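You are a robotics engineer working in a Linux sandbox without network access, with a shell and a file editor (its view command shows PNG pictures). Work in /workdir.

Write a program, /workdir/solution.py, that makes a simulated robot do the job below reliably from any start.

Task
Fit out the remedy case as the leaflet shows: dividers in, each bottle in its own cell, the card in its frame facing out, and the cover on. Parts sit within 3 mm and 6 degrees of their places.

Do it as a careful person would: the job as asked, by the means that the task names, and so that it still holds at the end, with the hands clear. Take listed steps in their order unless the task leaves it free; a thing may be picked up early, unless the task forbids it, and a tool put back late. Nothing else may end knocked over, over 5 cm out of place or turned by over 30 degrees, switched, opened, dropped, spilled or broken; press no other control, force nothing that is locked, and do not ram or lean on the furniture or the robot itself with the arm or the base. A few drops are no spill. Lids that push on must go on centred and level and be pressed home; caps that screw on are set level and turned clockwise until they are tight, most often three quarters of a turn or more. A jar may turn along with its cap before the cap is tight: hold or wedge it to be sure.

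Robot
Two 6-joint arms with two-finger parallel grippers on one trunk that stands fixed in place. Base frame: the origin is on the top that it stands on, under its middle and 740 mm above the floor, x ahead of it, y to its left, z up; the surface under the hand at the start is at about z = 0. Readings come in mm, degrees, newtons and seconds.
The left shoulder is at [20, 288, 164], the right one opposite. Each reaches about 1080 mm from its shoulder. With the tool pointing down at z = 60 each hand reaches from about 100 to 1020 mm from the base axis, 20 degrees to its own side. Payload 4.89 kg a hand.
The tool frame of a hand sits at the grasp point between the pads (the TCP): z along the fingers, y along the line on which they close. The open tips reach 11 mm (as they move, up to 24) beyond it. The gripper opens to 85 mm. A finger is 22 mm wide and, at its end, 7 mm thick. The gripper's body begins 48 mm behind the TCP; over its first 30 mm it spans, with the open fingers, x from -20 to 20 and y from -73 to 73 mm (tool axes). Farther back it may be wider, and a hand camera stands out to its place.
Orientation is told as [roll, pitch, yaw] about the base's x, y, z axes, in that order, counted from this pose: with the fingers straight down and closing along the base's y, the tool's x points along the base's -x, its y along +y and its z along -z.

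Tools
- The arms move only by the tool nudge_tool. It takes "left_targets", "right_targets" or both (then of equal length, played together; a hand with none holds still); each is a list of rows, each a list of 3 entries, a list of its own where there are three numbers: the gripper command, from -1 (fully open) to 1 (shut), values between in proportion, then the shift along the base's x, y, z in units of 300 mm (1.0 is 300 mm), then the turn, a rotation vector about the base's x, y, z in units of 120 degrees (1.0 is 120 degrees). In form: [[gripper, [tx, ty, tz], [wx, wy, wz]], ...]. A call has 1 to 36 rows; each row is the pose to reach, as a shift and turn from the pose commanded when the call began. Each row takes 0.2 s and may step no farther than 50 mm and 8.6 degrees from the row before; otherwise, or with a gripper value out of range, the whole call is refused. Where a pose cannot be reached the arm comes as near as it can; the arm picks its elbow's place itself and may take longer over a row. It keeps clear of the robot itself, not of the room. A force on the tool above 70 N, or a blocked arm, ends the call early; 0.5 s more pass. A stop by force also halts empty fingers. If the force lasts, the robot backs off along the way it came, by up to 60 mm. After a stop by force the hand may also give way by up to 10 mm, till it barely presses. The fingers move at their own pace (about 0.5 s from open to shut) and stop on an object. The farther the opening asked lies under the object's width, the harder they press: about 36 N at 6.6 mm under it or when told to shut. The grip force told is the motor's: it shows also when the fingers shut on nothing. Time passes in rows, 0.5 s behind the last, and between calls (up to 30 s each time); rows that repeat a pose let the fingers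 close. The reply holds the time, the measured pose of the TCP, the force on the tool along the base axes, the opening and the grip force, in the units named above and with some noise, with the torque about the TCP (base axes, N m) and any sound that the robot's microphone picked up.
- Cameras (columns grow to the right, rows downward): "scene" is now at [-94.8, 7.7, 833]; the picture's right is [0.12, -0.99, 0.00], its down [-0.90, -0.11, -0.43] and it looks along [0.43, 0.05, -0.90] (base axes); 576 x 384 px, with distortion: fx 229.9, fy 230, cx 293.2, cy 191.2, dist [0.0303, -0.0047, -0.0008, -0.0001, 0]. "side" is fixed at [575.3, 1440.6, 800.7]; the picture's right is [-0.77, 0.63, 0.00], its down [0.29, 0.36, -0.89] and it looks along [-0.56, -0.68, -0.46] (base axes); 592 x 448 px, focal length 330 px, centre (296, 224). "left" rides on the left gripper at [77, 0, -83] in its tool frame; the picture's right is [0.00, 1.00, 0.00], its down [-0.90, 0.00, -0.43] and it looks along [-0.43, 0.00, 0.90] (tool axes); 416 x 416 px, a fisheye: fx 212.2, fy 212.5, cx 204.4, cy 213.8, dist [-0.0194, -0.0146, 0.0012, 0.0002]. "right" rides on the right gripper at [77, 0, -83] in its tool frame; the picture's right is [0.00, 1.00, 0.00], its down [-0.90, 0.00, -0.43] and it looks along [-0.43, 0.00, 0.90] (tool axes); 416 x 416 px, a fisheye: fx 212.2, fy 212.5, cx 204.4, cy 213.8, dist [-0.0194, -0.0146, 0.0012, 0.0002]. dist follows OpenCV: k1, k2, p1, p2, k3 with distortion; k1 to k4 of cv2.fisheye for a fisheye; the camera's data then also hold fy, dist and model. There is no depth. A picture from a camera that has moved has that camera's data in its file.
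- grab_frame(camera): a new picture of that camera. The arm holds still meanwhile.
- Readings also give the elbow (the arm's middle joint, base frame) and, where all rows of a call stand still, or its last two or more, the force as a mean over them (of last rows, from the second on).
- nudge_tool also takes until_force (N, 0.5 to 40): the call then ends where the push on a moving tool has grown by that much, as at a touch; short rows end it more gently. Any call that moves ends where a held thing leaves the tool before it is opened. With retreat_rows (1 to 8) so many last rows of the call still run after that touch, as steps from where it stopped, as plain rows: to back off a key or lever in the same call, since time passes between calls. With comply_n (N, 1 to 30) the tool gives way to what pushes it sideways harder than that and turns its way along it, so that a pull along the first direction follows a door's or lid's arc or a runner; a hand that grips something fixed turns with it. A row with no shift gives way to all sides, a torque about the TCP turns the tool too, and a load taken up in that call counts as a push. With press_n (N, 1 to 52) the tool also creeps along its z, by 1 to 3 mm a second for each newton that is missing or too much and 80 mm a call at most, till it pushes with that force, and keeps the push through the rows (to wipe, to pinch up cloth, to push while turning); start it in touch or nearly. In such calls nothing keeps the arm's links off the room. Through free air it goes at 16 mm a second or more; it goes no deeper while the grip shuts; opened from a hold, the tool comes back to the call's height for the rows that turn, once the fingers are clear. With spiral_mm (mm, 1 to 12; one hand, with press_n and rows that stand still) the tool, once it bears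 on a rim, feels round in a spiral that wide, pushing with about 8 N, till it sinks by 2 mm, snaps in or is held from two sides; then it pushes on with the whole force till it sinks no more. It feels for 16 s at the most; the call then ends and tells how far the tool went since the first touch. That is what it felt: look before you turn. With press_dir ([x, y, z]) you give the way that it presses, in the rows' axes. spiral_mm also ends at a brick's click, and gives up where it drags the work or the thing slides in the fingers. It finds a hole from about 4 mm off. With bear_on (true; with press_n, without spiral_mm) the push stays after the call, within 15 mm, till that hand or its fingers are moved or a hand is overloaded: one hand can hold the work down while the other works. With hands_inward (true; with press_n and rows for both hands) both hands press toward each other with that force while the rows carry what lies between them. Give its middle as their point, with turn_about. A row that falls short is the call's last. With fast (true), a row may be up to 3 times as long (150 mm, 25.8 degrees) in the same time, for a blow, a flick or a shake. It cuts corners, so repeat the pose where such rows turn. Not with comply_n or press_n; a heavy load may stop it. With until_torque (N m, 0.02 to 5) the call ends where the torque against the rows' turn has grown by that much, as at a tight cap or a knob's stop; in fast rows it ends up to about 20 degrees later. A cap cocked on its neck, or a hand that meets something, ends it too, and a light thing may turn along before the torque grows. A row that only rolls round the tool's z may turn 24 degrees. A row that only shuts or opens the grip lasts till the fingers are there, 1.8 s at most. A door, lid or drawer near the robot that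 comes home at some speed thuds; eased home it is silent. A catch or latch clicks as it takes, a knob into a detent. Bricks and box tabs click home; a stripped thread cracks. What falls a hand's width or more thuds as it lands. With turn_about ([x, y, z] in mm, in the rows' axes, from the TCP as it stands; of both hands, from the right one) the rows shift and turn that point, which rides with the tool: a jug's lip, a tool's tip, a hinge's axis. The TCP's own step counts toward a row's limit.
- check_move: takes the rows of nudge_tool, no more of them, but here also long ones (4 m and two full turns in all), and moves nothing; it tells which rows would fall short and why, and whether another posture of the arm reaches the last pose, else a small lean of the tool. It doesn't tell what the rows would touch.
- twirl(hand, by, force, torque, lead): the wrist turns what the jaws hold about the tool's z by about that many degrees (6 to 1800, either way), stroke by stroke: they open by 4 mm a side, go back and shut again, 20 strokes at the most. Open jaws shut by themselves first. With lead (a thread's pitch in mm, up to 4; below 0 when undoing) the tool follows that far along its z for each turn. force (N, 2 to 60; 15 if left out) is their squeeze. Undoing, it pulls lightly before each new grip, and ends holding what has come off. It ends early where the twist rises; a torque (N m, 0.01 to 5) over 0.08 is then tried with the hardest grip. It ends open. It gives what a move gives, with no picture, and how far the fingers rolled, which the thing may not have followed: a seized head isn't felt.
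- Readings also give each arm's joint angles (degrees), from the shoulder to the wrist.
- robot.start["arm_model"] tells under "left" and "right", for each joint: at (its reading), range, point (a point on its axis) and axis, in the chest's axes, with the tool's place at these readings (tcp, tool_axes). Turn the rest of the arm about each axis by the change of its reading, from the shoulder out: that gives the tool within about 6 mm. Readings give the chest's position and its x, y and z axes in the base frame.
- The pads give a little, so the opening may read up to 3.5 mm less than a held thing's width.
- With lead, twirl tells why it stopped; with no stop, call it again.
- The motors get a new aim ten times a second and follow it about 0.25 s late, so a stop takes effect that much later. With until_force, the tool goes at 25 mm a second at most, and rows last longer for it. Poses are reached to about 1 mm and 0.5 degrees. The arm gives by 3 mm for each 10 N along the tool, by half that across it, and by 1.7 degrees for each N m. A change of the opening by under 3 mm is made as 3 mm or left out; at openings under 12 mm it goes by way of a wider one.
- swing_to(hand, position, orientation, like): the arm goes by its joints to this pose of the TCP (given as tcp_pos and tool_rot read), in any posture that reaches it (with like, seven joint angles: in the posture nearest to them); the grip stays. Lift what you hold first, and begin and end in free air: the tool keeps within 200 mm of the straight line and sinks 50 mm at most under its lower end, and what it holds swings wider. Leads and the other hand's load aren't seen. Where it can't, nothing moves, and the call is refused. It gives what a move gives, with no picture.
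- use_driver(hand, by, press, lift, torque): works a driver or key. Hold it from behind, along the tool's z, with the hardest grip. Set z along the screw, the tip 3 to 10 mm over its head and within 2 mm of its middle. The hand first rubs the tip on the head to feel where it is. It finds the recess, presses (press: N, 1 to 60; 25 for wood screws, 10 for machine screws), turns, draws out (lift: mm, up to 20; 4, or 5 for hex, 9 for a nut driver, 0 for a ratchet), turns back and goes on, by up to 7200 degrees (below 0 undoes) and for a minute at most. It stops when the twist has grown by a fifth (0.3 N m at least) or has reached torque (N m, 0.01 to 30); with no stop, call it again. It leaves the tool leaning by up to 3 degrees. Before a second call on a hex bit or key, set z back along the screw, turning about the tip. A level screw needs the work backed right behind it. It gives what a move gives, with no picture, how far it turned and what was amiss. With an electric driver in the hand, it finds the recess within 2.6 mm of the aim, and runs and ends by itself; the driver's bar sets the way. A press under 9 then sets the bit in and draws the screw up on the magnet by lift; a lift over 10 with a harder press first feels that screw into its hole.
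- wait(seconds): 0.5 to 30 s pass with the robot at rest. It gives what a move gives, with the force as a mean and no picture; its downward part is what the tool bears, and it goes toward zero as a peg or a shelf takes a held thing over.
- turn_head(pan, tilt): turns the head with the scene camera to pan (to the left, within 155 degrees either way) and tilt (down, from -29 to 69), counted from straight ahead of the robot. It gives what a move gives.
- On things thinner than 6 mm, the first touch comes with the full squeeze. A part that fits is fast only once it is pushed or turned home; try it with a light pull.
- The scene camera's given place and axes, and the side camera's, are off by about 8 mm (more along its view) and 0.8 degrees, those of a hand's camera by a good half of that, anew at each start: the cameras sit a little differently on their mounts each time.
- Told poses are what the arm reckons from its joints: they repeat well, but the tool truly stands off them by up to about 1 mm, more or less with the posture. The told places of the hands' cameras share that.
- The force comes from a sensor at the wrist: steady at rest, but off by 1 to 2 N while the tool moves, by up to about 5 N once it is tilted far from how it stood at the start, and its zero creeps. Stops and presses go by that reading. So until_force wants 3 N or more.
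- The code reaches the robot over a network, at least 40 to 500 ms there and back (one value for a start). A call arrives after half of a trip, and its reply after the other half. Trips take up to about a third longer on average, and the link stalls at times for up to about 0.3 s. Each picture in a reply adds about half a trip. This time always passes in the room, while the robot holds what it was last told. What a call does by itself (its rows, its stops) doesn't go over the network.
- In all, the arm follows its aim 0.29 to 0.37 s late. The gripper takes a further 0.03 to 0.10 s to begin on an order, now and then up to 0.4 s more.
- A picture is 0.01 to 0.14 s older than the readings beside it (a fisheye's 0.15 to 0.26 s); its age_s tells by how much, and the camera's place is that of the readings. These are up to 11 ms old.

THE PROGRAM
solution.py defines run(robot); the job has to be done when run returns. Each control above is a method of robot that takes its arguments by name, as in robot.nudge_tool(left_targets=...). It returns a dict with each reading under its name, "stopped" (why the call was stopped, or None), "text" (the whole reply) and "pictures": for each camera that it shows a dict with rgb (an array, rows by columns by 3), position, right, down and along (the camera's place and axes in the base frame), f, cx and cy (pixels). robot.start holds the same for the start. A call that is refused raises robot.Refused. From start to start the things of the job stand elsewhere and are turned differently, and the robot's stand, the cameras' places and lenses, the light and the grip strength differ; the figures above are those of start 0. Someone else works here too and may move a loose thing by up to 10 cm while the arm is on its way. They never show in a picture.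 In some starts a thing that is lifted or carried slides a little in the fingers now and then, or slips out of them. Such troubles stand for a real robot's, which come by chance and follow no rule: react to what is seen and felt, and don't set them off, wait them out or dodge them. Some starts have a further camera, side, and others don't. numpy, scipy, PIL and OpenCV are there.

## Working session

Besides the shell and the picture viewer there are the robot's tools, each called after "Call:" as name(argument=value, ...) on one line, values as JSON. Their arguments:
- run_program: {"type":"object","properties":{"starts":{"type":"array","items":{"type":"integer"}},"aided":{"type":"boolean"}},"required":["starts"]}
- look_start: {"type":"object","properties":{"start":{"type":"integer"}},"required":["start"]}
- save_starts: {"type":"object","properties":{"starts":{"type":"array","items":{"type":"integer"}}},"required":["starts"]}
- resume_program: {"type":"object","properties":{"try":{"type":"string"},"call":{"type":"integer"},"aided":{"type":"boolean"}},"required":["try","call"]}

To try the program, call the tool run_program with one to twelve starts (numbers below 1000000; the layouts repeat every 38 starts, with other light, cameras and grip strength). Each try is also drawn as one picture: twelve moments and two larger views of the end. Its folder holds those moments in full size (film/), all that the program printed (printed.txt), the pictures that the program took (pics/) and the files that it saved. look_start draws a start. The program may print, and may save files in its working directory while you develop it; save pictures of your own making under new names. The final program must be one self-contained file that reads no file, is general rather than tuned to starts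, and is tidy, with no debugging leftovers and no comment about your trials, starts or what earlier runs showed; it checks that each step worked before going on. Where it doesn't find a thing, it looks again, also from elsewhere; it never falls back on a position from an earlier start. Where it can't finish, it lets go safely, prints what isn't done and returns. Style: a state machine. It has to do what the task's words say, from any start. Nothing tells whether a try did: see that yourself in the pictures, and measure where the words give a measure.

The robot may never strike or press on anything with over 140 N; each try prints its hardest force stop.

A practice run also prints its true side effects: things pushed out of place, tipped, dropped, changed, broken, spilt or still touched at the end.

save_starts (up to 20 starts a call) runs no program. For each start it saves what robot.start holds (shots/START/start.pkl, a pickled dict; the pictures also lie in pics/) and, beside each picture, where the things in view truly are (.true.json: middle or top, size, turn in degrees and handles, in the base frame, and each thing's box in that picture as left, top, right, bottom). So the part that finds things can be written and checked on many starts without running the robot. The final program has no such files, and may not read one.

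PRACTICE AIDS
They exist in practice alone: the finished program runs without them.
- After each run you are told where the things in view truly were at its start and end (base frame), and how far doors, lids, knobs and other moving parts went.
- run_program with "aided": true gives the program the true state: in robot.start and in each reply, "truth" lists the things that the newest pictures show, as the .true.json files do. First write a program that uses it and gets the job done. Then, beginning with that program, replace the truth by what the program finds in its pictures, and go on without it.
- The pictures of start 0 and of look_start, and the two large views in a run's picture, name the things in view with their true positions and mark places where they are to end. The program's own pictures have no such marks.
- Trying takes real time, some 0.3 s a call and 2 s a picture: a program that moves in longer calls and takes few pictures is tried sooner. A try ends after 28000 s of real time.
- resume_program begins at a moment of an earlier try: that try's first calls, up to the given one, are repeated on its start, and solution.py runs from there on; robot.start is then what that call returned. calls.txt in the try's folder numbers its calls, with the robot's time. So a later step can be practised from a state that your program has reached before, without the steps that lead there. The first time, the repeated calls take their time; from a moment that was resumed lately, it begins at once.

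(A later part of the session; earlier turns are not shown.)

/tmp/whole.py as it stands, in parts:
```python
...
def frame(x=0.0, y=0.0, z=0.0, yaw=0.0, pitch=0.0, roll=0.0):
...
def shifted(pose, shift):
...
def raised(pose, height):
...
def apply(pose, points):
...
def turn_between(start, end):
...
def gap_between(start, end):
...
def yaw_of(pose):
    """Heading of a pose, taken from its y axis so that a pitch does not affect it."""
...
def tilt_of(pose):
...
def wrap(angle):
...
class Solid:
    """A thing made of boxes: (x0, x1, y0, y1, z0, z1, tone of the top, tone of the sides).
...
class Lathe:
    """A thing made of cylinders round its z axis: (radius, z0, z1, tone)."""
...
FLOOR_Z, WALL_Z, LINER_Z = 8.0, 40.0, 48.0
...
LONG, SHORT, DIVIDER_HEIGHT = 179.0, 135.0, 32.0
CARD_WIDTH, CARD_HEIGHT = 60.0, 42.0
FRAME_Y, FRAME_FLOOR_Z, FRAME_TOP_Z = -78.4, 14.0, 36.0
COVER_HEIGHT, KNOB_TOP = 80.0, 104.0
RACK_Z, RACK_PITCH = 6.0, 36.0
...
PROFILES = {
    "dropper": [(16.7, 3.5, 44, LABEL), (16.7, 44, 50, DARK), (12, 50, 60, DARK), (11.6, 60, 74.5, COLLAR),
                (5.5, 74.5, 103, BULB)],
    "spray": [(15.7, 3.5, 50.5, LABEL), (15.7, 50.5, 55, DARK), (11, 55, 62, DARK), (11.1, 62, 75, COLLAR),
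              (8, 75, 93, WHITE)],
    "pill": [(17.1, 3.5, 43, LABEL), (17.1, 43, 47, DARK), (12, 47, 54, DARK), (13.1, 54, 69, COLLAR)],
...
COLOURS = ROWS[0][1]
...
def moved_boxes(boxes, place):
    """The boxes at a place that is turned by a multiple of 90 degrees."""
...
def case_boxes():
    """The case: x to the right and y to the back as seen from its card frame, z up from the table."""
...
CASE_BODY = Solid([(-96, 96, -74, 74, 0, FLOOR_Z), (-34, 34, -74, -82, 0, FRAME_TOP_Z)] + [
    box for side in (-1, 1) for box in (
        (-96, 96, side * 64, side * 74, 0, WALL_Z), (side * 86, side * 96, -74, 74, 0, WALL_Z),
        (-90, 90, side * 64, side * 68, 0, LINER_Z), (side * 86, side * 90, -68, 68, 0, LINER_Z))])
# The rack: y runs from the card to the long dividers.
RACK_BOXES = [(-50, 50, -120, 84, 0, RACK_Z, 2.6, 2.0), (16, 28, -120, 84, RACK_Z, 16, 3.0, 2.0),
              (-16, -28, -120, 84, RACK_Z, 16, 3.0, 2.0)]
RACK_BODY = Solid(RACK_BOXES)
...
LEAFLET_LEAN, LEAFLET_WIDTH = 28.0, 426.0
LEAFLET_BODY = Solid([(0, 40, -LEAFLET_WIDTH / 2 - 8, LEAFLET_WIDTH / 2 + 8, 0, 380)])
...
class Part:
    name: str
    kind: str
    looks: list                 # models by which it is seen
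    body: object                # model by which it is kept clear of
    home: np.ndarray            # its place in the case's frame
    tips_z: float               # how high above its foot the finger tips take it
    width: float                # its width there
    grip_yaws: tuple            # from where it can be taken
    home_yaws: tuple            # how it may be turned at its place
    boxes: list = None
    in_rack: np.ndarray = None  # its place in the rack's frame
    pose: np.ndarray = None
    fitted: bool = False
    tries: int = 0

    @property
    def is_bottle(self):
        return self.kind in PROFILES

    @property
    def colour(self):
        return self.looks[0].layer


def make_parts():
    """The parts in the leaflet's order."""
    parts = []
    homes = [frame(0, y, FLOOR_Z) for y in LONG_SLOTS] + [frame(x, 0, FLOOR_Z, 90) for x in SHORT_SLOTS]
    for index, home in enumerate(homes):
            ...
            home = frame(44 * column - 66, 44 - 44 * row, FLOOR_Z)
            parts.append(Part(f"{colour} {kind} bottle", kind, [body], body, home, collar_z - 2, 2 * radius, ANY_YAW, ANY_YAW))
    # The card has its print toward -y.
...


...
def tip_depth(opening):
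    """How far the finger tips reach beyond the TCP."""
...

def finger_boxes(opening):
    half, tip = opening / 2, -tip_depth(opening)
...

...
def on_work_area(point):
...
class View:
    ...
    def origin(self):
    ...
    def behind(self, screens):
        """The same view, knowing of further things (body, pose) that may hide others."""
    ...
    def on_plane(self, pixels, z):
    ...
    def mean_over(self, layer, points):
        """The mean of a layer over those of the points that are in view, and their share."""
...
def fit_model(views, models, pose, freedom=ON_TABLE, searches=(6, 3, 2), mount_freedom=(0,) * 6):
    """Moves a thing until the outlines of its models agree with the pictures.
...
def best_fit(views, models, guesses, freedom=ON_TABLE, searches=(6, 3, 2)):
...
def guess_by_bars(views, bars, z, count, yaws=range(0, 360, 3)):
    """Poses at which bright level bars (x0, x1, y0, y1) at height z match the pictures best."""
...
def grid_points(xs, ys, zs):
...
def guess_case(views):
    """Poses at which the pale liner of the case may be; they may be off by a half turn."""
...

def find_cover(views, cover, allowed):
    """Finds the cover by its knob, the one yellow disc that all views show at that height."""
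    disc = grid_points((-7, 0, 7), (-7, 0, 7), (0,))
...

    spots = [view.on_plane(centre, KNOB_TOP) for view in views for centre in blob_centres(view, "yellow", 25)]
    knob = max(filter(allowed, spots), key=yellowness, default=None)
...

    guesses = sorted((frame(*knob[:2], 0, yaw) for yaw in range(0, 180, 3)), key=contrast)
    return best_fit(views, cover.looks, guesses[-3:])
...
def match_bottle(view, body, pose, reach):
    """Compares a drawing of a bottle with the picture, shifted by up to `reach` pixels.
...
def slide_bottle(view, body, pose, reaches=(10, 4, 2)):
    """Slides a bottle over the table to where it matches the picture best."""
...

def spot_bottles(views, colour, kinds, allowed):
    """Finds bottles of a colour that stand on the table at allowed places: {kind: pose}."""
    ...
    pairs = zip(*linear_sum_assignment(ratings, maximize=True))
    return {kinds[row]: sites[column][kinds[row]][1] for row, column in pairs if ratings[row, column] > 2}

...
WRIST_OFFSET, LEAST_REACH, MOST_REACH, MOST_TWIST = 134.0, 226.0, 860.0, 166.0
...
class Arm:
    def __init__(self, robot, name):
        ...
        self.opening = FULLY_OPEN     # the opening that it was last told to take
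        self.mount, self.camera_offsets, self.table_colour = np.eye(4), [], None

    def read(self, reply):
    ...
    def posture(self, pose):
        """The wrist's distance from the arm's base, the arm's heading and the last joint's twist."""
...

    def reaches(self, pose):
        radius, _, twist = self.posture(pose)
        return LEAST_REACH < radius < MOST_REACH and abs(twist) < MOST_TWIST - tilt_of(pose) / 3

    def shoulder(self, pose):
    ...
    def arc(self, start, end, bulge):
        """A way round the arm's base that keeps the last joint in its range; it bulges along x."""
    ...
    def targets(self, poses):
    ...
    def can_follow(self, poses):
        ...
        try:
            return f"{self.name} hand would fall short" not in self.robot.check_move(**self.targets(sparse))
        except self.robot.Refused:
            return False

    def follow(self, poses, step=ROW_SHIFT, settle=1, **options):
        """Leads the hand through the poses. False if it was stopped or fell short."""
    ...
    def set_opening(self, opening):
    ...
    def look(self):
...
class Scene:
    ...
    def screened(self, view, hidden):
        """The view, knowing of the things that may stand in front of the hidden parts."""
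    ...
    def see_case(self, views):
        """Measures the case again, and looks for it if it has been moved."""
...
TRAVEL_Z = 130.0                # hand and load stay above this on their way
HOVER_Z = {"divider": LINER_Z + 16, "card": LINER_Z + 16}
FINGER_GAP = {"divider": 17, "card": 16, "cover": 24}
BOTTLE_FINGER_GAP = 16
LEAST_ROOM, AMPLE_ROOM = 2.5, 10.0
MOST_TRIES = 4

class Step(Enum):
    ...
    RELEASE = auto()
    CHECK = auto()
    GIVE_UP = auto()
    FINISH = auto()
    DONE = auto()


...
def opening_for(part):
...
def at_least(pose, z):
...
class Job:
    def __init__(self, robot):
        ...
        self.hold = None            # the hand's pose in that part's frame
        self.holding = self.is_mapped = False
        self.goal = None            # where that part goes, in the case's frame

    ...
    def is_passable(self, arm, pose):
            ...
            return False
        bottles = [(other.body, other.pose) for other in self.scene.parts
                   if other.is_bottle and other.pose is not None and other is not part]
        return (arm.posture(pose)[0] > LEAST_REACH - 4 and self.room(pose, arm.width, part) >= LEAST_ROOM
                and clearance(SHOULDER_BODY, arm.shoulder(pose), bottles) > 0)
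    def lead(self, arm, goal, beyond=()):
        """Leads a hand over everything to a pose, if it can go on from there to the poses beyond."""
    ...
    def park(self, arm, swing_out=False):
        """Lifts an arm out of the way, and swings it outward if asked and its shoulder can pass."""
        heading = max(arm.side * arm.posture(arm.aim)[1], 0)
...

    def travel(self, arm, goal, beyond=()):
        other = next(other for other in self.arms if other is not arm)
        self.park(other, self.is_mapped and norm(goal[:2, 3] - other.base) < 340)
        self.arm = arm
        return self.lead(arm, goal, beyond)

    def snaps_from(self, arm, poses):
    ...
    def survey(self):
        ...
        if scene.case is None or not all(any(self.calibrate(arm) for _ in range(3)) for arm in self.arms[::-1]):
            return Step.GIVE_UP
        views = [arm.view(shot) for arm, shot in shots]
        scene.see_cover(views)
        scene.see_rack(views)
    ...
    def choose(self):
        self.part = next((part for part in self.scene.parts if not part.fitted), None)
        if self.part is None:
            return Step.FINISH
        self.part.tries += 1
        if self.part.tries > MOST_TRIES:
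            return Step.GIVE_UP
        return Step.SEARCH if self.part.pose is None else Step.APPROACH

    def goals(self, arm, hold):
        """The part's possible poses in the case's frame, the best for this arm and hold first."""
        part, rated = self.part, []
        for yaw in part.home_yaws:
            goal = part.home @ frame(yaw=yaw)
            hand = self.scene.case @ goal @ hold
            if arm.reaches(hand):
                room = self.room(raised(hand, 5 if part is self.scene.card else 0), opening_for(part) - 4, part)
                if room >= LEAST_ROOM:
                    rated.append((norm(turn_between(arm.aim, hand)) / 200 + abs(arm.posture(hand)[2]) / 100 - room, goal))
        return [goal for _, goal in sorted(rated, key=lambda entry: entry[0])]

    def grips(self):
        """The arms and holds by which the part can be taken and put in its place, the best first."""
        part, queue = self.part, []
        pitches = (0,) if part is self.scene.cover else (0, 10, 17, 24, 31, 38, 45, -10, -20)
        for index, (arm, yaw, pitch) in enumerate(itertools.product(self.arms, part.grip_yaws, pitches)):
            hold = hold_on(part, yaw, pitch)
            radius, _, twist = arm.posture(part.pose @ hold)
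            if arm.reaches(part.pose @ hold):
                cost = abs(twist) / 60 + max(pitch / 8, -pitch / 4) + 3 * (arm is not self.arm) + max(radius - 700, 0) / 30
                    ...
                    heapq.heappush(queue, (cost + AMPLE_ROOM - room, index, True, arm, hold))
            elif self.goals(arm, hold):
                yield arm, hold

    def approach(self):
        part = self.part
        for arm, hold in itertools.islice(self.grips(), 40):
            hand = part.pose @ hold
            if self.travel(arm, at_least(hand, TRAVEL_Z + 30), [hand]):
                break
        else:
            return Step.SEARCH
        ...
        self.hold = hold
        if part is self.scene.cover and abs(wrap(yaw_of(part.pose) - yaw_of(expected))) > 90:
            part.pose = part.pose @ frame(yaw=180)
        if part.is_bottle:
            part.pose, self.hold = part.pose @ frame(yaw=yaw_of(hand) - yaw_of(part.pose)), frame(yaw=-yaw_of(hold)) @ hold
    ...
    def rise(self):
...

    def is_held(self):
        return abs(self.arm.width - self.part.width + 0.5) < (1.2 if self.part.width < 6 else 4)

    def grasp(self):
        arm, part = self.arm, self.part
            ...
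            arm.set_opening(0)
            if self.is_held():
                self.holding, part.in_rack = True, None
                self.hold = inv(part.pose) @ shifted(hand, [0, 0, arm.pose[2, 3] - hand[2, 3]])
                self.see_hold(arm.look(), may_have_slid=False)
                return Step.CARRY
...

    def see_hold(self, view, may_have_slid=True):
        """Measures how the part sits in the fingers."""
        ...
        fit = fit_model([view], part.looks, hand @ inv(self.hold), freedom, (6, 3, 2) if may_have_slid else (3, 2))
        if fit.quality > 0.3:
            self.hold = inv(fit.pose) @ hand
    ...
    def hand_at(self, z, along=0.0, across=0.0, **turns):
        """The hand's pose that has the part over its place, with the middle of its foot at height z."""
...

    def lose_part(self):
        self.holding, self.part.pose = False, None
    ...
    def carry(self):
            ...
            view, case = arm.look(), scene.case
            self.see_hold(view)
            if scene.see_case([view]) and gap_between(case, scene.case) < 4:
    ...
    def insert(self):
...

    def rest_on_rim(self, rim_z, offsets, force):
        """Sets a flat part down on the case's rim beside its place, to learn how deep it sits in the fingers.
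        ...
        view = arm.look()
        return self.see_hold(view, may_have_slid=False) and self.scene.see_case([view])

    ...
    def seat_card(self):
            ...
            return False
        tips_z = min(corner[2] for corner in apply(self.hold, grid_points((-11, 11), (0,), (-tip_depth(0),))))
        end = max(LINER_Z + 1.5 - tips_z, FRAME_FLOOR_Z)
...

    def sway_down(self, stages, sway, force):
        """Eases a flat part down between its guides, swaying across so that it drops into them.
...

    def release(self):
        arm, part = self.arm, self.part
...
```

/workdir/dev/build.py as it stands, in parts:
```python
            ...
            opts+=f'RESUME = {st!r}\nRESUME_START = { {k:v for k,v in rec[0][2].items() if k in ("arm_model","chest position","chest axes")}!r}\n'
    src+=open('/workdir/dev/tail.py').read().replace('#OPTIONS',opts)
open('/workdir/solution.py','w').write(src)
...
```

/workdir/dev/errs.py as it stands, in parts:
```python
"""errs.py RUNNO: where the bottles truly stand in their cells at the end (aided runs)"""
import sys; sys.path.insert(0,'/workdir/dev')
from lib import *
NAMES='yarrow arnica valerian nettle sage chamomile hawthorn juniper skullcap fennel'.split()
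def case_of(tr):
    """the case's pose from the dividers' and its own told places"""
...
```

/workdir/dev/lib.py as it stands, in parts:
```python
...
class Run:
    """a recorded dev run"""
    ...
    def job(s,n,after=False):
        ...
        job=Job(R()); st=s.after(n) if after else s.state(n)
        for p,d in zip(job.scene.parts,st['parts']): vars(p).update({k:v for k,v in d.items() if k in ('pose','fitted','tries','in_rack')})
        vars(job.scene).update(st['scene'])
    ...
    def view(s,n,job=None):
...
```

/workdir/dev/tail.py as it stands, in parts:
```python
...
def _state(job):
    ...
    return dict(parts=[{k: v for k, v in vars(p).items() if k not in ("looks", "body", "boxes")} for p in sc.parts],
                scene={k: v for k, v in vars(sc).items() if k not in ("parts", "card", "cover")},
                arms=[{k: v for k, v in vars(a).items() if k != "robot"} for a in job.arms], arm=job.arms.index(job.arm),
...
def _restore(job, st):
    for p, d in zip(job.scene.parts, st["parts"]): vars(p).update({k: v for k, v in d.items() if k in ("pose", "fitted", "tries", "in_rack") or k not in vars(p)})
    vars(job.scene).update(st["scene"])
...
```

View /workdir/v/ff.png

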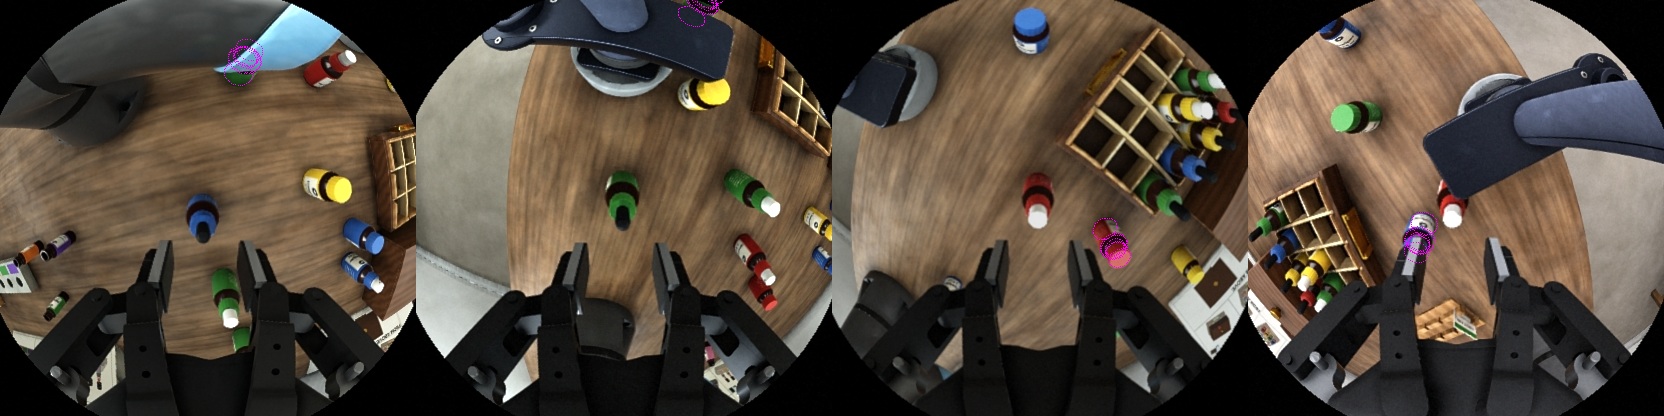

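```bash
cd /workdir; cat > dev/t29.py <<'E'
import sys; sys.path.insert(0,'/workdir/dev')
from lib import *
for s,n,px in ((7,234,[(69,40),(312,78),(314,55)]),(9,311,[(175,150),(209,197),(395,62)]),(12,281,[(78,75),(52,128)])):
    r=Run(f'019_start{s}'); v=r.view(n); print(s,v.origin)
    for z in (90,110,130,150): print('  ',z,v.on_plane(np.array(px,float),z)[:,:2].round(0).tolist())
# see_case quality
import re
q=[]
for s in (0,3,4,6,7,9,10,11,12,13):
    st=None
    for l in open(f'/workdir/runs/019_start{s}/log.txt'):
        if re.match('[A-Z]',l): st=l.strip()
        m=re.match(r'\s+fit see_case q (\S+) n (\d+)',l)
        if m: q.append((float(m.group(1)),int(m.group(2)),s,st))
q.sort(); print(len(q),q[:8],q[len(q)//2])
E
python3 dev/t29.py
cat > dev/t30.py <<'E'
import sys; sys.path.insert(0,'/workdir/dev')
from lib import *
from errs import NAMES, case_of
rows=[]; dq=[]
for run in ['019_start%d'%s for s in (0,4,6,7,9,10,11,12,13)]+['015_start5']:
    r=Run(run)
    for k,(n,name,b) in enumerate(r.states[:-1]):
        if name!='check': continue
        job=r.job(n+1); part=job.part; sc=job.scene; v=r.view(n+1,job); sc.see_case([v]); home=sc.case@part.home
        vs=sc.screened(v,[part]).behind([(CASE_BODY,sc.case)])
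        if part.kind=='divider':
            f=fit_model([vs],part.looks,home,(3,3,0,0,0,0),(3,2)); dq.append((round(f.quality,2),f.count,round(gap_between(home,f.pose),1)))
        if not part.is_bottle: continue
        i=sc.parts.index(part)-5
        tr=r.rec[n+1][2]['truth']
        t=[t for t in tr if i<10 and t['name'].startswith(NAMES[i])]
        a,pose=slide_bottle(vs,part.body,home,(5,2))
        f=fit_model([vs],part.looks,pose,(3,3,0,0,0,0),(3,2))
        if not t: continue
        T=case_of(tr); T=frame(*T[:2,3],0,yaw_of(sc.case))
        true=apply(inv(T),t[0]['centre'])[:2]-part.home[:2,3]
        R=(inv(job.arm.pose)@sc.case)[:2,:2]
        rows.append((a,f.quality,f.count,*(R@true),*(R@((inv(home)@pose)[:2,3]-true)),*(R@((inv(home)@f.pose)[:2,3]-true)),i//4))
rows=np.array(rows); print(len(rows)); print('agree',np.percentile(rows[:,0],[0,5,50]),'q',np.percentile(rows[:,1],[0,5,50]),'n',np.percentile(rows[:,2],[0,5,50]))
for kd in range(3):
    x=rows[rows[:,-1]==kd]; print(kd,'slide',x[:,5:7].mean(0),x[:,5:7].std(0),'fit',x[:,7:9].mean(0),x[:,7:9].std(0),abs(x[:,7:9]).max(0))
print(rows[norm(rows[:,3:5],axis=1)>2.5][:,3:9])
print(sorted(dq)[:6],max(d[2] for d in dq))
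E
python3 dev/t30.py
```

```text
7 [ 16.36 -74.77 241.16]
   90 [[-116.0, -19.0], [84.0, -14.0], [81.0, 8.0]]
   110 [[-99.0, -27.0], [75.0, -22.0], [72.0, -3.0]]
   130 [[-81.0, -34.0], [66.0, -30.0], [64.0, -14.0]]
   150 [[-64.0, -41.0], [57.0, -38.0], [55.0, -25.0]]
9 [ 46.43 -24.28 248.53]
   90 [[77.0, -17.0], [74.0, 28.0], [-183.0, -14.0]]
   110 [[73.0, -18.0], [71.0, 22.0], [-154.0, -15.0]]
   130 [[70.0, -19.0], [67.0, 15.0], [-125.0, -17.0]]
   150 [[66.0, -20.0], [64.0, 8.0], [-96.0, -18.0]]
12 [181.31  31.64 246.32]
   90 [[66.0, 21.0], [60.0, -31.0]]
   110 [[81.0, 23.0], [75.0, -23.0]]
   130 [[96.0, 24.0], [91.0, -15.0]]
   150 [[110.0, 25.0], [106.0, -7.0]]
440 [(0.16, 2939, 10, 'SEARCH card'), (0.16, 3281, 9, 'SEARCH card'), (0.17, 3121, 9, 'SEARCH card'), (0.17, 3320, 13, 'SEARCH card'), (0.18, 3567, 13, 'SEARCH card'), (0.18, 3597, 0, 'SEARCH card'), (0.19, 2923, 13, 'SEARCH card'), (0.19, 3536, 13, 'SEARCH card')] (0.86, 528, 9, 'CARRY long divider 2')
100
agree [0.51 0.61 0.81] q [0.4  0.49 0.67] n [64.  69.8 82. ]
0 slide [-0.02  0.03] [0.76 0.67] fit [0.62 0.02] [0.74 0.61] [2.32 1.69]
1 slide [ 0.22 -0.02] [0.64 0.51] fit [ 0.4  -0.07] [0.53 0.48] [1.74 1.12]
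2 slide [0.64 0.3 ] [0.9  0.67] fit [0.7  0.17] [0.79 0.56] [2.55 1.22]
[[ 2.6  -0.09 -1.59 -0.89 -1.24 -0.55]
 [ 2.86 -0.33 -0.81  0.32 -0.63 -0.17]
 [-2.31  6.15  1.31 -0.46  1.23 -0.61]
 [ 0.5   6.15 -0.45  0.51 -0.37 -0.09]
 [ 0.32  6.47 -0.3   0.17  0.08 -0.44]
 [-2.32  1.12  2.33  0.78  2.55  0.52]
 [ 2.51 -0.9  -0.38  0.89  0.82  0.58]
 [ 2.37  1.13 -0.3  -0.16  0.38 -0.38]
 [-2.45 -0.95  0.28 -0.02  0.67  0.5 ]
 [ 2.8   1.76 -0.65  0.2  -0.2   0.12]
 [ 2.54  0.18  0.7  -0.17  0.49 -0.48]
 [-0.43  3.03  0.44 -1.03  1.19 -0.5 ]
 [-1.    3.37  1.01  0.64  0.95  0.99]
 [-0.03 -4.23  0.03  0.41  0.88  0.43]
 [-0.64 -3.64  0.65  0.78  0.72  0.38]
 [ 3.5  -0.45  0.61  0.45  0.66  0.27]
 [ 3.12 -1.19 -1.05  1.19 -0.39  0.93]
 [ 1.03 -3.09  0.05  0.13  0.36  0.05]]
[(0.95, 81, np.float64(0.1)), (0.95, 83, np.float64(0.3)), (0.95, 89, np.float64(0.3)), (0.95, 100, np.float64(0.6)), (0.96, 81, np.float64(0.0)), (0.96, 81, np.float64(0.4))] 1.1
```

```bash
cd /workdir; sed -i 's/vs=sc.screened(v,\[part\]).behind(\[(CASE_BODY,sc.case)\])/vs=sc.screened(v,[part]).behind([(Solid([(-96,96,-74,74,0,float(sys.argv[1]))]) if part.is_bottle else CASE_BODY,sc.case)])/; s/^print(rows\[norm.*//; s/^print(sorted(dq.*//' dev/t30.py; (python3 dev/t30.py 45 > /tmp/a.txt &  python3 dev/t30.py 60 > /tmp/b.txt; wait); cat /tmp/a.txt /tmp/b.txt; for s in 0 4 9 10 13; do awk '/^SEARCH/{f=1} /see_case/{if(f){printf "%s/%s ", $4, $6; f=0}}' runs/019_start$s/log.txt; echo; done; grep -h -B3 'fit see_case' runs/019_start*/log.txt | awk '/see_case/ && $6<2000 {print $4}' | sort -n | head -12 | tr '\n' ' '
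```

```text
100
agree [0.75 0.81 0.97] q [0.51 0.61 0.81] n [50. 56. 62.]
0 slide [-0.21  0.03] [0.84 0.62] fit [0.58 0.03] [0.76 0.63] [2.31 1.7 ]
1 slide [-0.04  0.01] [0.59 0.51] fit [ 0.39 -0.07] [0.53 0.48] [1.76 1.16]
2 slide [0.32 0.3 ] [0.82 0.67] fit [0.7  0.18] [0.8  0.57] [2.55 1.26]
100
agree [0.87 0.91 1.02] q [0.61 0.66 0.9 ] n [34. 38. 52.]
0 slide [0.16 0.03] [0.83 0.65] fit [0.96 0.06] [0.59 0.62] [2.31 1.72]
1 slide [0.09 0.03] [0.65 0.53] fit [ 0.39 -0.07] [0.53 0.48] [1.75 1.16]
2 slide [1.16 0.26] [0.99 0.63] fit [0.76 0.18] [0.81 0.57] [2.66 1.26]
0.50/4092 0.52/4064 0.53/4079 0.51/4077 
0.78/4870 0.73/4398 0.73/4393 0.71/4442 0.73/4415 
0.68/5481 0.59/4378 0.58/4413 0.59/4336 0.59/4394 
0.60/4367 0.59/4118 0.61/4397 0.61/4335 
0.52/4309 0.53/4291 0.50/4274 0.51/4321 
0.68 0.70 0.71 0.71 0.71 0.71 0.71 0.71 0.72 0.72 0.73 0.73 
```

```bash
cd /workdir; cat >> dev/t30.py <<'E'
E
sed -i 's/^        rows.append((a,f.quality/        e=R@((inv(home)@f.pose)[:2,3]-true); Rh=job.arm.pose[:2,:2].T\n        if norm(e)>1.7: print(run,n,part.name,"err",e,"case err",Rh@(sc.case[:2,3]-T[:2,3]),"bottle err",Rh@(f.pose[:2,3]-t[0]["centre"][:2]),t[0]["tilt"],round(tilt_of(job.arm.pose)),yaw_of(sc.case).round(1),[x["yaw"] for x in tr if "remedy" in x["name"]])\n&/' dev/t30.py; python3 dev/t30.py 45 | head -14
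```

```text
019_start0 306 yellow dropper bottle err [1.76 0.39] case err [-0.68 -0.74] bottle err [ 1.08 -0.34] 0 0 -85.4 [-85.0]
019_start0 533 blue pill bottle err [2.55 0.51] case err [-1.75 -0.69] bottle err [ 0.8  -0.19] 0 0 -85.9 [-85.0]
019_start6 227 blue dropper bottle err [ 2.31 -0.35] case err [-0.21  0.61] bottle err [2.1  0.25] 0 2 -93.1 [-93.0]
019_start9 221 red dropper bottle err [ 0.85 -1.7 ] case err [-0.22  1.32] bottle err [ 0.64 -0.38] 0 3 -106.0 [-106.0]
019_start9 289 green spray bottle err [1.76 0.05] case err [-1.3 -0.6] bottle err [ 0.46 -0.56] 0 0 -106.0 [-106.0]
019_start9 357 blue pill bottle err [ 2.16 -0.33] case err [-1.65 -0.73] bottle err [ 0.52 -1.05] 0 2 -105.9 [-106.0]
019_start12 189 red dropper bottle err [2.1  0.05] case err [-0.58 -0.33] bottle err [ 1.53 -0.28] 0 1 -94.2 [-94.0]
100
agree [0.75 0.81 0.97] q [0.51 0.61 0.81] n [50. 56. 62.]
0 slide [-0.21  0.03] [0.84 0.62] fit [0.58 0.03] [0.76 0.63] [2.31 1.7 ]
1 slide [-0.04  0.01] [0.59 0.51] fit [ 0.39 -0.07] [0.53 0.48] [1.76 1.16]
2 slide [0.32 0.3 ] [0.82 0.67] fit [0.7  0.18] [0.8  0.57] [2.55 1.26]
```

```bash
cd /workdir; python3 - <<'E'
import re
def sub(path,old,new,count=1):
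    s=open(path).read(); assert s.count(old)>=1,(path,old); open(path,'w').write(s.replace(old,new) if count==0 else s.replace(old,new,count))
b='src/b_parts.py'
sub(b,'collar_z - 2','collar_z + 1')
sub(b,'''    pose: np.ndarray = None
    fitted''','''    pose: np.ndarray = None
    origin: np.ndarray = None   # where it stood when it was last taken
    fitted''')
sub(b,'''# The rack: y runs''','''CASE_BLOCK = Solid([(-96, 96, -74, 74, 0, LINER_Z - 3)])
# The rack: y runs''')
c='src/c_gripper.py'
sub(c,'''def finger_boxes(opening):''','''def tips_z(hand):
    """The height of the lowest corner of nearly shut fingers."""
    return apply(hand, [(side, 0, -tip_depth(0)) for side in (-11, 11)])[:, 2].min()


def finger_boxes(opening):''')
e='src/e_arm.py'
sub(e,'''        self.mount, self.camera_offsets''','''        self.meets_other_arm = False  # whether that ruled out the move that was last checked
        self.mount, self.camera_offsets''')
sub(e,'''            return f"{self.name} hand would fall short" not in self.robot.check_move(**self.targets(sparse))
        except self.robot.Refused:
            return False
''','''            reply = self.robot.check_move(**self.targets(sparse))
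        except self.robot.Refused:
            return False
        self.meets_other_arm = "other arm" in reply["text"]
        return f"{self.name} hand would fall short" not in reply
''')
d='src/d_vision.py'
sub(d,'''def find_cover(views, cover, allowed):
    """Finds the cover by its knob, the one yellow disc that all views show at that height."""''','''def find_cover(views, cover, z, allowed):
    """Finds the cover with its rim at height z by its knob, the one yellow disc that all views show there."""''')
sub(d,'view.on_plane(centre, KNOB_TOP)','view.on_plane(centre, z + KNOB_TOP)')
sub(d,'frame(*knob[:2], 0, yaw) for yaw in range(0, 180, 3)','frame(*knob[:2], z, yaw) for yaw in range(0, 180, 3)')
sub(d,'def spot_bottles(views, colour, kinds, allowed):','def spot_bottles(views, colour, kinds, allowed, least_rating=2.0):')
sub(d,'if ratings[row, column] > 2}','if ratings[row, column] > least_rating}')
E
cat > src/f_scene.py <<'E'
# ---------------------------------------------------------------- what stands where

ROBOT_BODY = [(Lathe([(48, 0, 110)]), frame()), (Solid([(-100, 76, -24, 24, 100, 120)]), frame()),
              (Lathe([(26, 0, 760)]), frame(-5, 0, 100, pitch=-7)),
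              (Lathe([(80, 0, 240)]), frame(60, 420)), (Lathe([(80, 0, 240)]), frame(60, -420))]


def level(pose, z):
    return frame(*pose[:2, 3], z, yaw_of(pose))


def covers(pose, place, half_x, half_y):
    """Whether a place lies over the rectangle round a pose."""
    return pose is not None and (abs(apply(inv(pose), place)[:2]) < (half_x, half_y)).all()


def aligned(pose, reference):
    """The pose, or the same after a half turn, whichever is turned more like the reference."""
    return pose if abs(wrap(yaw_of(pose) - yaw_of(reference))) < 90 else pose @ frame(yaw=180)


class Scene:
    """The poses of all things as last seen; None for those whose place isn't known."""

    def __init__(self):
        self.parts = make_parts()
        self.bottles = [part for part in self.parts if part.is_bottle]
        self.card, self.cover = self.parts[-2:]
        self.case = self.rack = self.leaflet = None

    def obstacles(self, but=None):
        things = [(CASE_BODY, self.case), (RACK_BODY, self.rack), (LEAFLET_BODY, self.leaflet)]
        things += [(part.body, part.pose) for part in self.parts if part is not but]
        return ROBOT_BODY + [(body, pose) for body, pose in things if pose is not None]

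    def screened(self, view, hidden):
        """The view, knowing of the things that may stand in front of the hidden parts."""
        things = [(part.body, part.pose) for part in self.parts if part.pose is not None and part not in hidden]
        if self.case is not None and all(part.is_bottle for part in hidden) and hidden:
            things.append((CASE_BLOCK, self.case))
        return view.behind([(body, pose) for body, pose in things + ROBOT_BODY[:3]
                            if norm(pose[:2, 3] - view.origin[:2]) < 330])

    def is_free(self, place):
        """Whether a loose part could stand there on the table."""
        at_leaflet = self.leaflet is not None and covers(frame(*self.leaflet[:3, 3]) @ frame(200), place, 205, LEAFLET_WIDTH / 2)
        return (on_work_area(place) and norm(place[:2]) > 55 and not at_leaflet
                and not covers(self.case, place, 104, 82))

    def move_case(self, pose):
        if self.case is not None:
            for part in self.parts:
                if part.fitted:
                    part.pose = pose @ inv(self.case) @ part.pose
        self.case = pose

    def fit_case(self, views, guesses, **options):
        dividers = [part for part in self.parts if part.fitted and part.kind == "divider"]
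        model = Solid(case_boxes() + [box for part in dividers for box in moved_boxes(part.boxes, part.home)])
        views = [self.screened(view, dividers) for view in views]
        return best_fit(views, [model], guesses, **options)

    def see_case(self, views):
        """Measures the case again, and looks for it if it has been moved."""
        fit = self.fit_case(views, [self.case], searches=(5, 2, 2))
        if fit.quality < 0.6:
            fit = self.fit_case(views, [fit.pose] + [aligned(guess, self.case) for guess in guess_case(views)])
        if fit.merit > 0.42:
            self.move_case(fit.pose)
        return fit.merit > 0.42

    def see_rack(self, views):
        """Measures the rack by the parts that stand in it, and looks for it if it has been moved."""
        racked = [part for part in self.parts if part.in_rack is not None]
        model = Solid(RACK_BOXES + [box for part in racked for box in moved_boxes(part.boxes, part.in_rack)])
        views = [self.screened(view, racked) for view in views]
        known = [] if self.rack is None else [self.rack]
        fit = best_fit(views, [model], known)
        if fit.quality < 0.55:
            bars = [(part.body.low.min(), part.body.high[:, 0].max(), *[part.in_rack[1, 3]] * 2) for part in racked]
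            guesses = [guess for guess in guess_by_bars(views, bars, RACK_Z + DIVIDER_HEIGHT, 6) if self.is_free(guess[:3, 3])]
            if known:
                guesses = [guess for guess in guesses if gap_between(guess, self.rack) < 160
                           and abs(wrap(yaw_of(guess) - yaw_of(self.rack))) < 60]
            fit = best_fit(views, [model], known + guesses)
        if fit.quality > 0.35:
            self.rack = fit.pose
            for part in racked:
                part.pose = self.rack @ part.in_rack
        return fit.quality > 0.35

    def see_cover(self, views):
        cover = self.cover
        views = [self.screened(view, [cover]) for view in views]
        fits = [find_cover(views, cover, 0, self.is_free)]
        if cover.origin is not None:
            fits.append(find_cover(views, cover, LINER_Z - 3, lambda place: covers(self.case, place, 80, 60)))
        fit = max(fits, key=lambda fit: fit.merit)
        cover.pose = None if fit.quality < 0.3 else fit.pose if cover.pose is None else aligned(fit.pose, cover.pose)
        return cover.pose is not None

    def is_vacant(self, place, part=None):
        """Whether a bottle could stand there, with all other things where they are known to be."""
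        others = [other.pose[:2, 3] for other in self.bottles if other.pose is not None and other is not part]
        return (self.is_free(place) and not covers(self.cover.pose, place, 100, 78)
                and all(norm(place[:2] - other) > 28 for other in others))

    def see_bottles(self, views):
        """Looks for the bottles whose places aren't known."""
        for colour in COLOURS:
            missing = [part for part in self.bottles if part.colour == colour and part.pose is None]
            if missing:
                found = spot_bottles(views, colour, [part.kind for part in missing], self.is_vacant)
                for part in missing:
                    part.pose = found.get(part.kind)

    def follow_bottles(self, view, centre):
        """Keeps up with the loose bottles round a pose, should one of them have been moved."""
        for part in self.bottles:
            if part.fitted or part.pose is None or gap_between(part.pose, centre) > 160:
                continue
            if match_bottle(self.screened(view, [part]), part.body, part.pose, 4)[0] < 0.3:
                def allowed(place):
                    return norm(place[:2] - part.pose[:2, 3]) < 130 and self.is_vacant(place, part)

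                part.pose = spot_bottles([view], part.colour, [part.kind], allowed, 7).get(part.kind, part.pose)

    def see_bottle(self, view, part):
        """Measures a bottle from close by, making sure of its kind."""
        view = self.screened(view, [part])
        matches = {kind: slide_bottle(view, Lathe(profile, part.colour), part.pose) for kind, profile in PROFILES.items()}
        kind = max(matches, key=lambda name: matches[name][0])
        agreement, pose = matches[kind]
        if kind != part.kind or agreement < 0.3:
            part.pose = None
        if agreement >= 0.3:
            owner = next(other for other in self.bottles if other.kind == kind and other.colour == part.colour)
            if not owner.fitted:
                owner.pose = fit_model([view], owner.looks, pose, (5, 5, 0, 0, 0, 0), (3, 2)).pose
        return part.pose is not None

    def see_part(self, view, part):
        """Measures a part from above before it is taken."""
        self.follow_bottles(view, part.pose)
        if part.is_bottle:
            return self.see_bottle(view, part)
        if part is self.cover:
            return self.see_cover([view])
        if part.in_rack is not None and not self.see_rack([view]):
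            return False
        fit = fit_model([self.screened(view, [part])], part.looks, part.pose, (3, 3, 0, 0, 0, 1.5))
        part.pose = fit.pose
        return fit.quality > 0.4

    def offset_in_case(self, views, part):
        """How far a bottle or divider is from its place in the case; infinity if it isn't seen there."""
        views = [self.screened(view, [part]) for view in views]
        pose = home = self.case @ part.home
        if part.is_bottle:
            agreement, pose = max((slide_bottle(view, part.body, home, (5, 2)) for view in views), key=lambda match: match[0])
        fit = fit_model(views, part.looks, pose, (3, 3, 0, 0, 0, 0), (3, 2))
        if (agreement if part.is_bottle else fit.quality) < 0.4:
            part.pose = None
            return np.inf
        part.pose = fit.pose
        return gap_between(home, fit.pose)

    def shows_print(self, view):
        """Whether the green band of the card in its frame faces the camera."""
        band = grid_points(range(-20, 21, 4), (-1,), (33, 35, 37))
        greenness, share = view.mean_over("is green", apply(self.case @ self.card.home, band))
        return greenness > 0.25 and share > 0.3


E
python3 - <<'E'
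p='/workdir/src/g_job.py'
s=open(p).read()
def sub(old,new):
    global s
    assert s.count(old)==1,(s.count(old),old); s=s.replace(old,new)
def between(a,b,new):
    global s
    i=s.index(a); j=s.index(b,i); s=s[:i]+new+s[j:]
sub('''HOVER_Z = {"divider": LINER_Z + 16, "card": LINER_Z + 16}
''','''# Where the hand waits beside a part's place so that the camera sees past the part.
LOOKOUTS = {"divider": [(14, 0), (0, 0)], "cover": [(120, 0), (120, 50), (120, -50), (90, 0), (160, 0)]}
''')
sub('MOST_TRIES = 4','MOST_TRIES = 8\nMOST_OFFSET = 2.1               # a bottle that is farther from the middle of its cell is set again')
sub('''    CHECK = auto()
    GIVE_UP = auto()
''','''    CHECK = auto()
    INSPECT = auto()
    PUT_BACK = auto()
    RECOVER = auto()
''')
sub('''        self.holding = self.is_mapped = False
''','''        self.holding = self.is_mapped = self.is_inspected = False
''')
sub('''        bottles = [(other.body, other.pose) for other in self.scene.parts
                   if other.is_bottle and other.pose is not None and other is not part]
''','''        bottles = [(other.body, other.pose) for other in self.scene.bottles if other.pose is not None and other is not part]
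''')
sub('''        self.arm = arm
        return self.lead(arm, goal, beyond)
''','''        self.arm, arm.meets_other_arm = arm, False
        if self.lead(arm, goal, beyond):
            return True
        return arm.meets_other_arm and self.is_mapped and self.park(other, True) and self.lead(arm, goal, beyond)
''')
between('''        """Lifts an arm out of the way''','''    def travel''','''        """Lifts an arm out of the way, and swings it outward if asked and its shoulder can pass. True if it moved."""
        heading = max(arm.side * arm.posture(arm.aim)[1], 0)
        for pose in map(arm.parked, (94, 70, 45, heading) if swing_out else (heading,)):
            if gap_between(arm.aim, pose) < 10:
                return False
            if self.lead(arm, pose):
                return True
        return False

''')
sub('''            return Step.GIVE_UP
        views = [arm.view(shot) for arm, shot in shots]
        scene.see_cover''','''            return Step.FINISH
        views = [arm.view(shot) for arm, shot in shots]
        scene.see_cover''')
between('''        self.part = next((part''','''    def grips''','''        self.part = next((part for part in self.scene.parts if not part.fitted), None)
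        if self.part is None:
            return Step.FINISH
        if self.part is self.scene.card and not self.is_inspected:
            return Step.INSPECT
        self.part.tries += 1
        if self.part.tries > MOST_TRIES:
            return Step.FINISH
        return Step.SEARCH if self.part.pose is None else Step.APPROACH

    def last_pose(self, goal, hold):
        """The hand's pose as it lets the part go; the card has to sink the last bit by itself."""
        hand = self.scene.case @ goal @ hold
        return raised(hand, max(LINER_Z + 3 - tips_z(hand), 0)) if self.part is self.scene.card else hand

    def goals(self, arm, hold, least_room=LEAST_ROOM):
        """The part's possible poses in the case's frame, the best for this arm and hold first."""
        part, rated = self.part, []
        for yaw in part.home_yaws:
            goal = part.home @ frame(yaw=yaw)
            hand = self.last_pose(goal, hold)
            if arm.reaches(hand, slack=3 * self.holding):
                room = self.room(hand, opening_for(part) - 4, part)
                if room >= least_room:
                    rated.append((norm(turn_between(arm.aim, hand)) / 200 + abs(arm.posture(hand)[2]) / 100 - room, goal))
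        return [goal for _, goal in sorted(rated, key=lambda entry: entry[0])]

''')
sub('''            elif self.goals(arm, hold):
                yield arm, hold
''','''            elif goals := self.goals(arm, hold):
                yield arm, hold, goals[0]
''')
sub('''        for arm, hold in itertools.islice(self.grips(), 40):
            hand = part.pose @ hold
            if self.travel(arm, at_least(hand, TRAVEL_Z + 30), [hand]):
                break
''','''        for arm, hold, goal in itertools.islice(self.grips(), 40):
            hand, last = part.pose @ hold, self.last_pose(goal, hold)
            above, over_case = at_least(hand, TRAVEL_Z + 30), at_least(last, TRAVEL_Z + hold[2, 3])
            if self.travel(arm, above, [hand, above, *arm.arc(above, over_case, 60)[::-3][::-1], last]):
                break
''')
sub('''        if part is self.scene.cover and abs(wrap(yaw_of(part.pose) - yaw_of(expected))) > 90:
            part.pose = part.pose @ frame(yaw=180)
''','')
between('''    def is_held(self):''','''    def grasp''','''    def is_held(self):
        return self.arm.width > min(self.part.width / 3, 3)

''')
sub('''            if self.is_held():
                self.holding, part.in_rack = True, None
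''','''            if abs(arm.width - part.width + 0.5) < (1.0 if part.width < 6 else 4):
                self.holding, part.in_rack, part.origin = True, None, part.pose
''')
s=s.replace('self.see_hold(arm.look(), may_have_slid=False)','self.see_hold(arm.look())').replace('self.see_hold(view, may_have_slid=False)','self.see_hold(view)')
between('''    def see_hold''','''        if fit.quality > 0.3:''','''    def see_hold(self, view):
        """Measures how the part sits in the fingers, given how deep it sits."""
        part, hand = self.part, self.arm.pose
        freedom = (3, 3, 0, 0, 0, 2) if part is self.scene.cover else (4, 0.3, 0, 0, 0, 0 if part.is_bottle else 0.3)
        fit = fit_model([view], part.looks, hand @ inv(self.hold), freedom, (3, 2))
''')
between('''    def lose_part''','''    def rest_on_rim''','''    def hover(self):
        """Brings the part over its place in the case."""
        for self.goal in self.goals(self.arm, self.hold, 0.5):
            hand = self.hand_at(TRAVEL_Z)
            for aside in LOOKOUTS.get(self.part.kind, [(0, 0)]):
                lookout = shifted(hand, apply(frame(yaw=yaw_of(hand)), [*aside, 0]))
                if self.is_held() and self.travel(self.arm, lookout, [hand, self.last_pose(self.goal, self.hold)]):
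                    return self.is_held()
        return False

    def carry(self):
        arm, scene = self.arm, self.scene
        arm.follow([raised(arm.aim, 40)], step=15, settle=0)
        for _ in range(4):
            case = scene.case
            if not self.hover():
                break
            self.part.pose = arm.pose @ inv(self.hold)
            if not scene.see_case([arm.look()]):
                break
            if gap_between(case, scene.case) < 4:
                return Step.INSERT
        return Step.PUT_BACK if self.is_held() else Step.RECOVER

    def insert(self):
        part = self.part
        seated = getattr(self, "seat_bottle" if part.is_bottle else "seat_" + part.kind)()
        if not self.is_held():
            return Step.RECOVER
        if seated:
            return Step.RELEASE
        part.tries += 1
        return Step.CARRY if part.kind in ("divider", "card") and part.tries <= MOST_TRIES else Step.PUT_BACK

    def set_down(self, place, force):
        """Lowers the part from above to a pose until it meets something; gives how high above it that was."""
        hand = place @ self.hold
        self.arm.follow([raised(hand, self.arm.aim[2, 3] - hand[2, 3])])
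        heights = np.r_[np.arange(self.arm.aim[2, 3] - hand[2, 3], 6, -5), np.arange(6, -6, -1.2)]
        self.arm.follow([raised(hand, height) for height in heights], until_force=force)
        return self.arm.pose[2, 3] - hand[2, 3]

    def seat_bottle(self):
        return -4.5 < self.set_down(self.scene.case @ self.goal, 3.5) < 22

''')
between('''        tips_z = min(corner''','''    def sway_down''','''        last = self.last_pose(self.goal, self.hold)
        self.arm.follow([last], 1.5, until_force=7)
        return self.arm.pose[2, 3] < last[2, 3] + 3

''')
i=s.index('    def release(self):')
s=s[:i]+'''    def let_go(self):
        arm, part = self.arm, self.part
        arm.set_opening(opening_for(part) - 4)
        self.holding = False
        arm.follow([raised(arm.aim, 8), raised(arm.aim, 24), at_least(raised(arm.aim, 34), TRAVEL_Z + 30)])

    def release(self):
        self.part.pose, self.is_inspected = self.scene.case @ self.goal, self.is_inspected and not self.part.is_bottle
        self.let_go()
        return Step.CHECK

    def put_back(self):
        """Returns the part to where it was taken from, or failing that sets it down where it is."""
        arm, part = self.arm, self.part
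        hand = part.origin @ self.hold
        arm.follow([at_least(arm.aim, TRAVEL_Z + self.hold[2, 3])])
        is_back = self.travel(arm, at_least(hand, TRAVEL_Z + self.hold[2, 3]), [hand])
        if not self.is_held():
            return Step.RECOVER
        part.pose = part.origin if is_back else level(arm.pose @ inv(self.hold), 0)
        self.set_down(part.pose, 4)
        self.let_go()
        return Step.SEARCH

    def recover(self):
        """The part has slipped out of the fingers."""
        self.holding, self.part.pose = False, None
        self.arm.set_opening(opening_for(self.part))
        self.rise()
        return Step.CHOOSE

    # ------------------------------------------------------------ checking

    def press_top(self, z, force):
        """Comes down on the part with shut fingers, no lower than z; gives the height that the tips reached."""
        arm = self.arm
        start = arm.aim
        arm.set_opening(0)
        arm.follow([raised(start, min(z + 18 - tips_z(start), 0))])
        arm.follow([raised(start, z - tips_z(start))], 1.5, until_force=force)
        reached = tips_z(arm.pose)
        arm.follow([raised(start, 10)])
        return reached

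    def is_card_home(self):
        card, top = self.part, FRAME_FLOOR_Z + CARD_HEIGHT
        if self.press_top(top + 1.8, 5) > top + 3:
            return False
        poses = [level(card.pose, TRAVEL_Z + 30) @ frame(0, -out, 0, 90 + turn) for out in (30, 70, 0) for turn in (0, 40, -40, 80, -80)]
        for arm in sorted(self.arms, key=lambda arm: arm is not self.arm):
            for shot in itertools.islice(self.snaps_from(arm, poses), 2):
                view = arm.view(shot)
                if self.scene.see_case([view]) and self.scene.shows_print(view):
                    return True
        card.pose = card.pose @ frame(yaw=180)
        return False

    def is_cover_home(self):
        top = WALL_Z + KNOB_TOP
        return abs(self.press_top(top - 8, 25) - top) < 2

    def check(self):
        part, scene = self.part, self.scene
        if part is scene.cover:
            part.fitted = self.is_cover_home()
        elif part is scene.card:
            part.fitted = self.is_card_home()
        else:
            view = self.arm.look()
            part.fitted = scene.see_case([view]) and scene.offset_in_case([view], part) < 4
        return Step.CHOOSE

    def inspect(self):
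        """Measures all bottles from two sides, and takes up again those that are off."""
        arm, scene = self.arm, self.scene
        heading = arm.posture(scene.case)[1]
        poses = [frame(*scene.case[:2, 3], 190, heading + turn) @ frame(60) for turn in (90, -90, 0, 140, -140)]
        views = [arm.view(shot) for shot in itertools.islice(self.snaps_from(arm, poses), 2)]
        if views and scene.see_case(views):
            for part in scene.bottles:
                part.fitted = scene.offset_in_case(views, part) < (MOST_OFFSET if part.tries < 3 else 3)
        self.is_inspected = True
        return Step.CHOOSE

    def finish(self):
        for arm in self.arms:
            self.park(arm)
        missing = [part.name for part in self.scene.parts if not part.fitted]
        print("Not done: " + ", ".join(missing) if missing else "The case is fitted out.")
        return Step.DONE


def run(robot):
    Job(robot).run()
'''
open(p,'w').write(s)
p='/workdir/src/e_arm.py'; s=open(p).read()
sub('''    def reaches(self, pose):
        radius, _, twist = self.posture(pose)
        return LEAST_REACH < radius < MOST_REACH and abs(twist) < MOST_TWIST - tilt_of(pose) / 3
''','''    def reaches(self, pose, slack=0):
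        radius, _, twist = self.posture(pose)
        return LEAST_REACH - slack < radius < MOST_REACH + slack and abs(twist) < MOST_TWIST + slack - tilt_of(pose) / 3
''')
open(p,'w').write(s)
p='/workdir/dev/tail.py'; s=open(p).read()
sub('("parts", "card", "cover")','("parts", "card", "cover", "bottles")')
sub('("pose", "fitted", "tries", "in_rack")','("pose", "fitted", "tries", "in_rack", "origin")')
open(p,'w').write(s)
p='/workdir/dev/lib.py'; s=open(p).read()
sub("('pose','fitted','tries','in_rack')","('pose','fitted','tries','in_rack','origin')")
open(p,'w').write(s)
E
python3 -m pyflakes /tmp/whole.py 2>/dev/null | head; python3 dev/build.py dev; python3 - <<'E'
import sys; sys.path.insert(0,'/workdir/dev')
from lib import *
# can the card be taken and placed in the recorded layouts?
for s in (0,4,6,7,9,10,11,12,13):
    r=Run(f'019_start{s}'); job=r.job(len(r.rec)-1); job.part=job.scene.card
    t=time.time(); g=list(itertools.islice(job.grips(),4))
    print(s,[(a.name,round(yaw_of(h)),round(tilt_of(h)),round(job.room(job.last_pose(goal,h),14,job.part),1)) for a,h,goal in g],round(time.time()-t,1))
E
```

```text
0 [('right', 180, 0, np.float64(3.0)), ('right', 180, 10, np.float64(3.0)), ('right', 0, 10, np.float64(3.0)), ('right', 0, 17, np.float64(3.0))] 0.1
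4 [('right', 180, 0, np.float64(3.0)), ('right', 0, 0, np.float64(3.0)), ('right', 180, 10, np.float64(3.0)), ('right', 0, 10, np.float64(3.0))] 0.1
6 [('right', 180, 0, np.float64(3.0)), ('right', 180, 10, np.float64(3.0)), ('left', 180, 24, np.float64(3.0)), ('right', 180, 20, np.float64(3.0))] 0.1
7 [('right', 180, 0, np.float64(3.0)), ('right', 180, 10, np.float64(3.0)), ('right', 0, 10, np.float64(3.0)), ('right', 0, 0, np.float64(3.0))] 0.1
9 [('right', 180, 0, np.float64(3.0)), ('right', 0, 0, np.float64(3.0)), ('right', 180, 10, np.float64(3.0)), ('right', 180, 10, np.float64(3.0))] 0.1
10 [('right', 180, 0, np.float64(3.0)), ('left', 0, 0, np.float64(3.0)), ('left', 180, 0, np.float64(3.0)), ('right', 180, 10, np.float64(3.0))] 0.1
11 [('right', 180, 0, np.float64(3.0)), ('right', 0, 0, np.float64(3.0)), ('right', 0, 10, np.float64(3.0)), ('left', 0, 0, np.float64(3.0))] 0.1
12 [('right', 180, 0, np.float64(3.0)), ('right', 180, 10, np.float64(3.0)), ('right', 0, 17, np.float64(3.0)), ('right', 180, 20, np.float64(3.0))] 0.1
13 [('right', 180, 0, np.float64(3.0)), ('right', 0, 0, np.float64(3.0)), ('right', 180, 10, np.float64(3.0)), ('right', 180, 10, np.float64(3.0))] 0.1
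```

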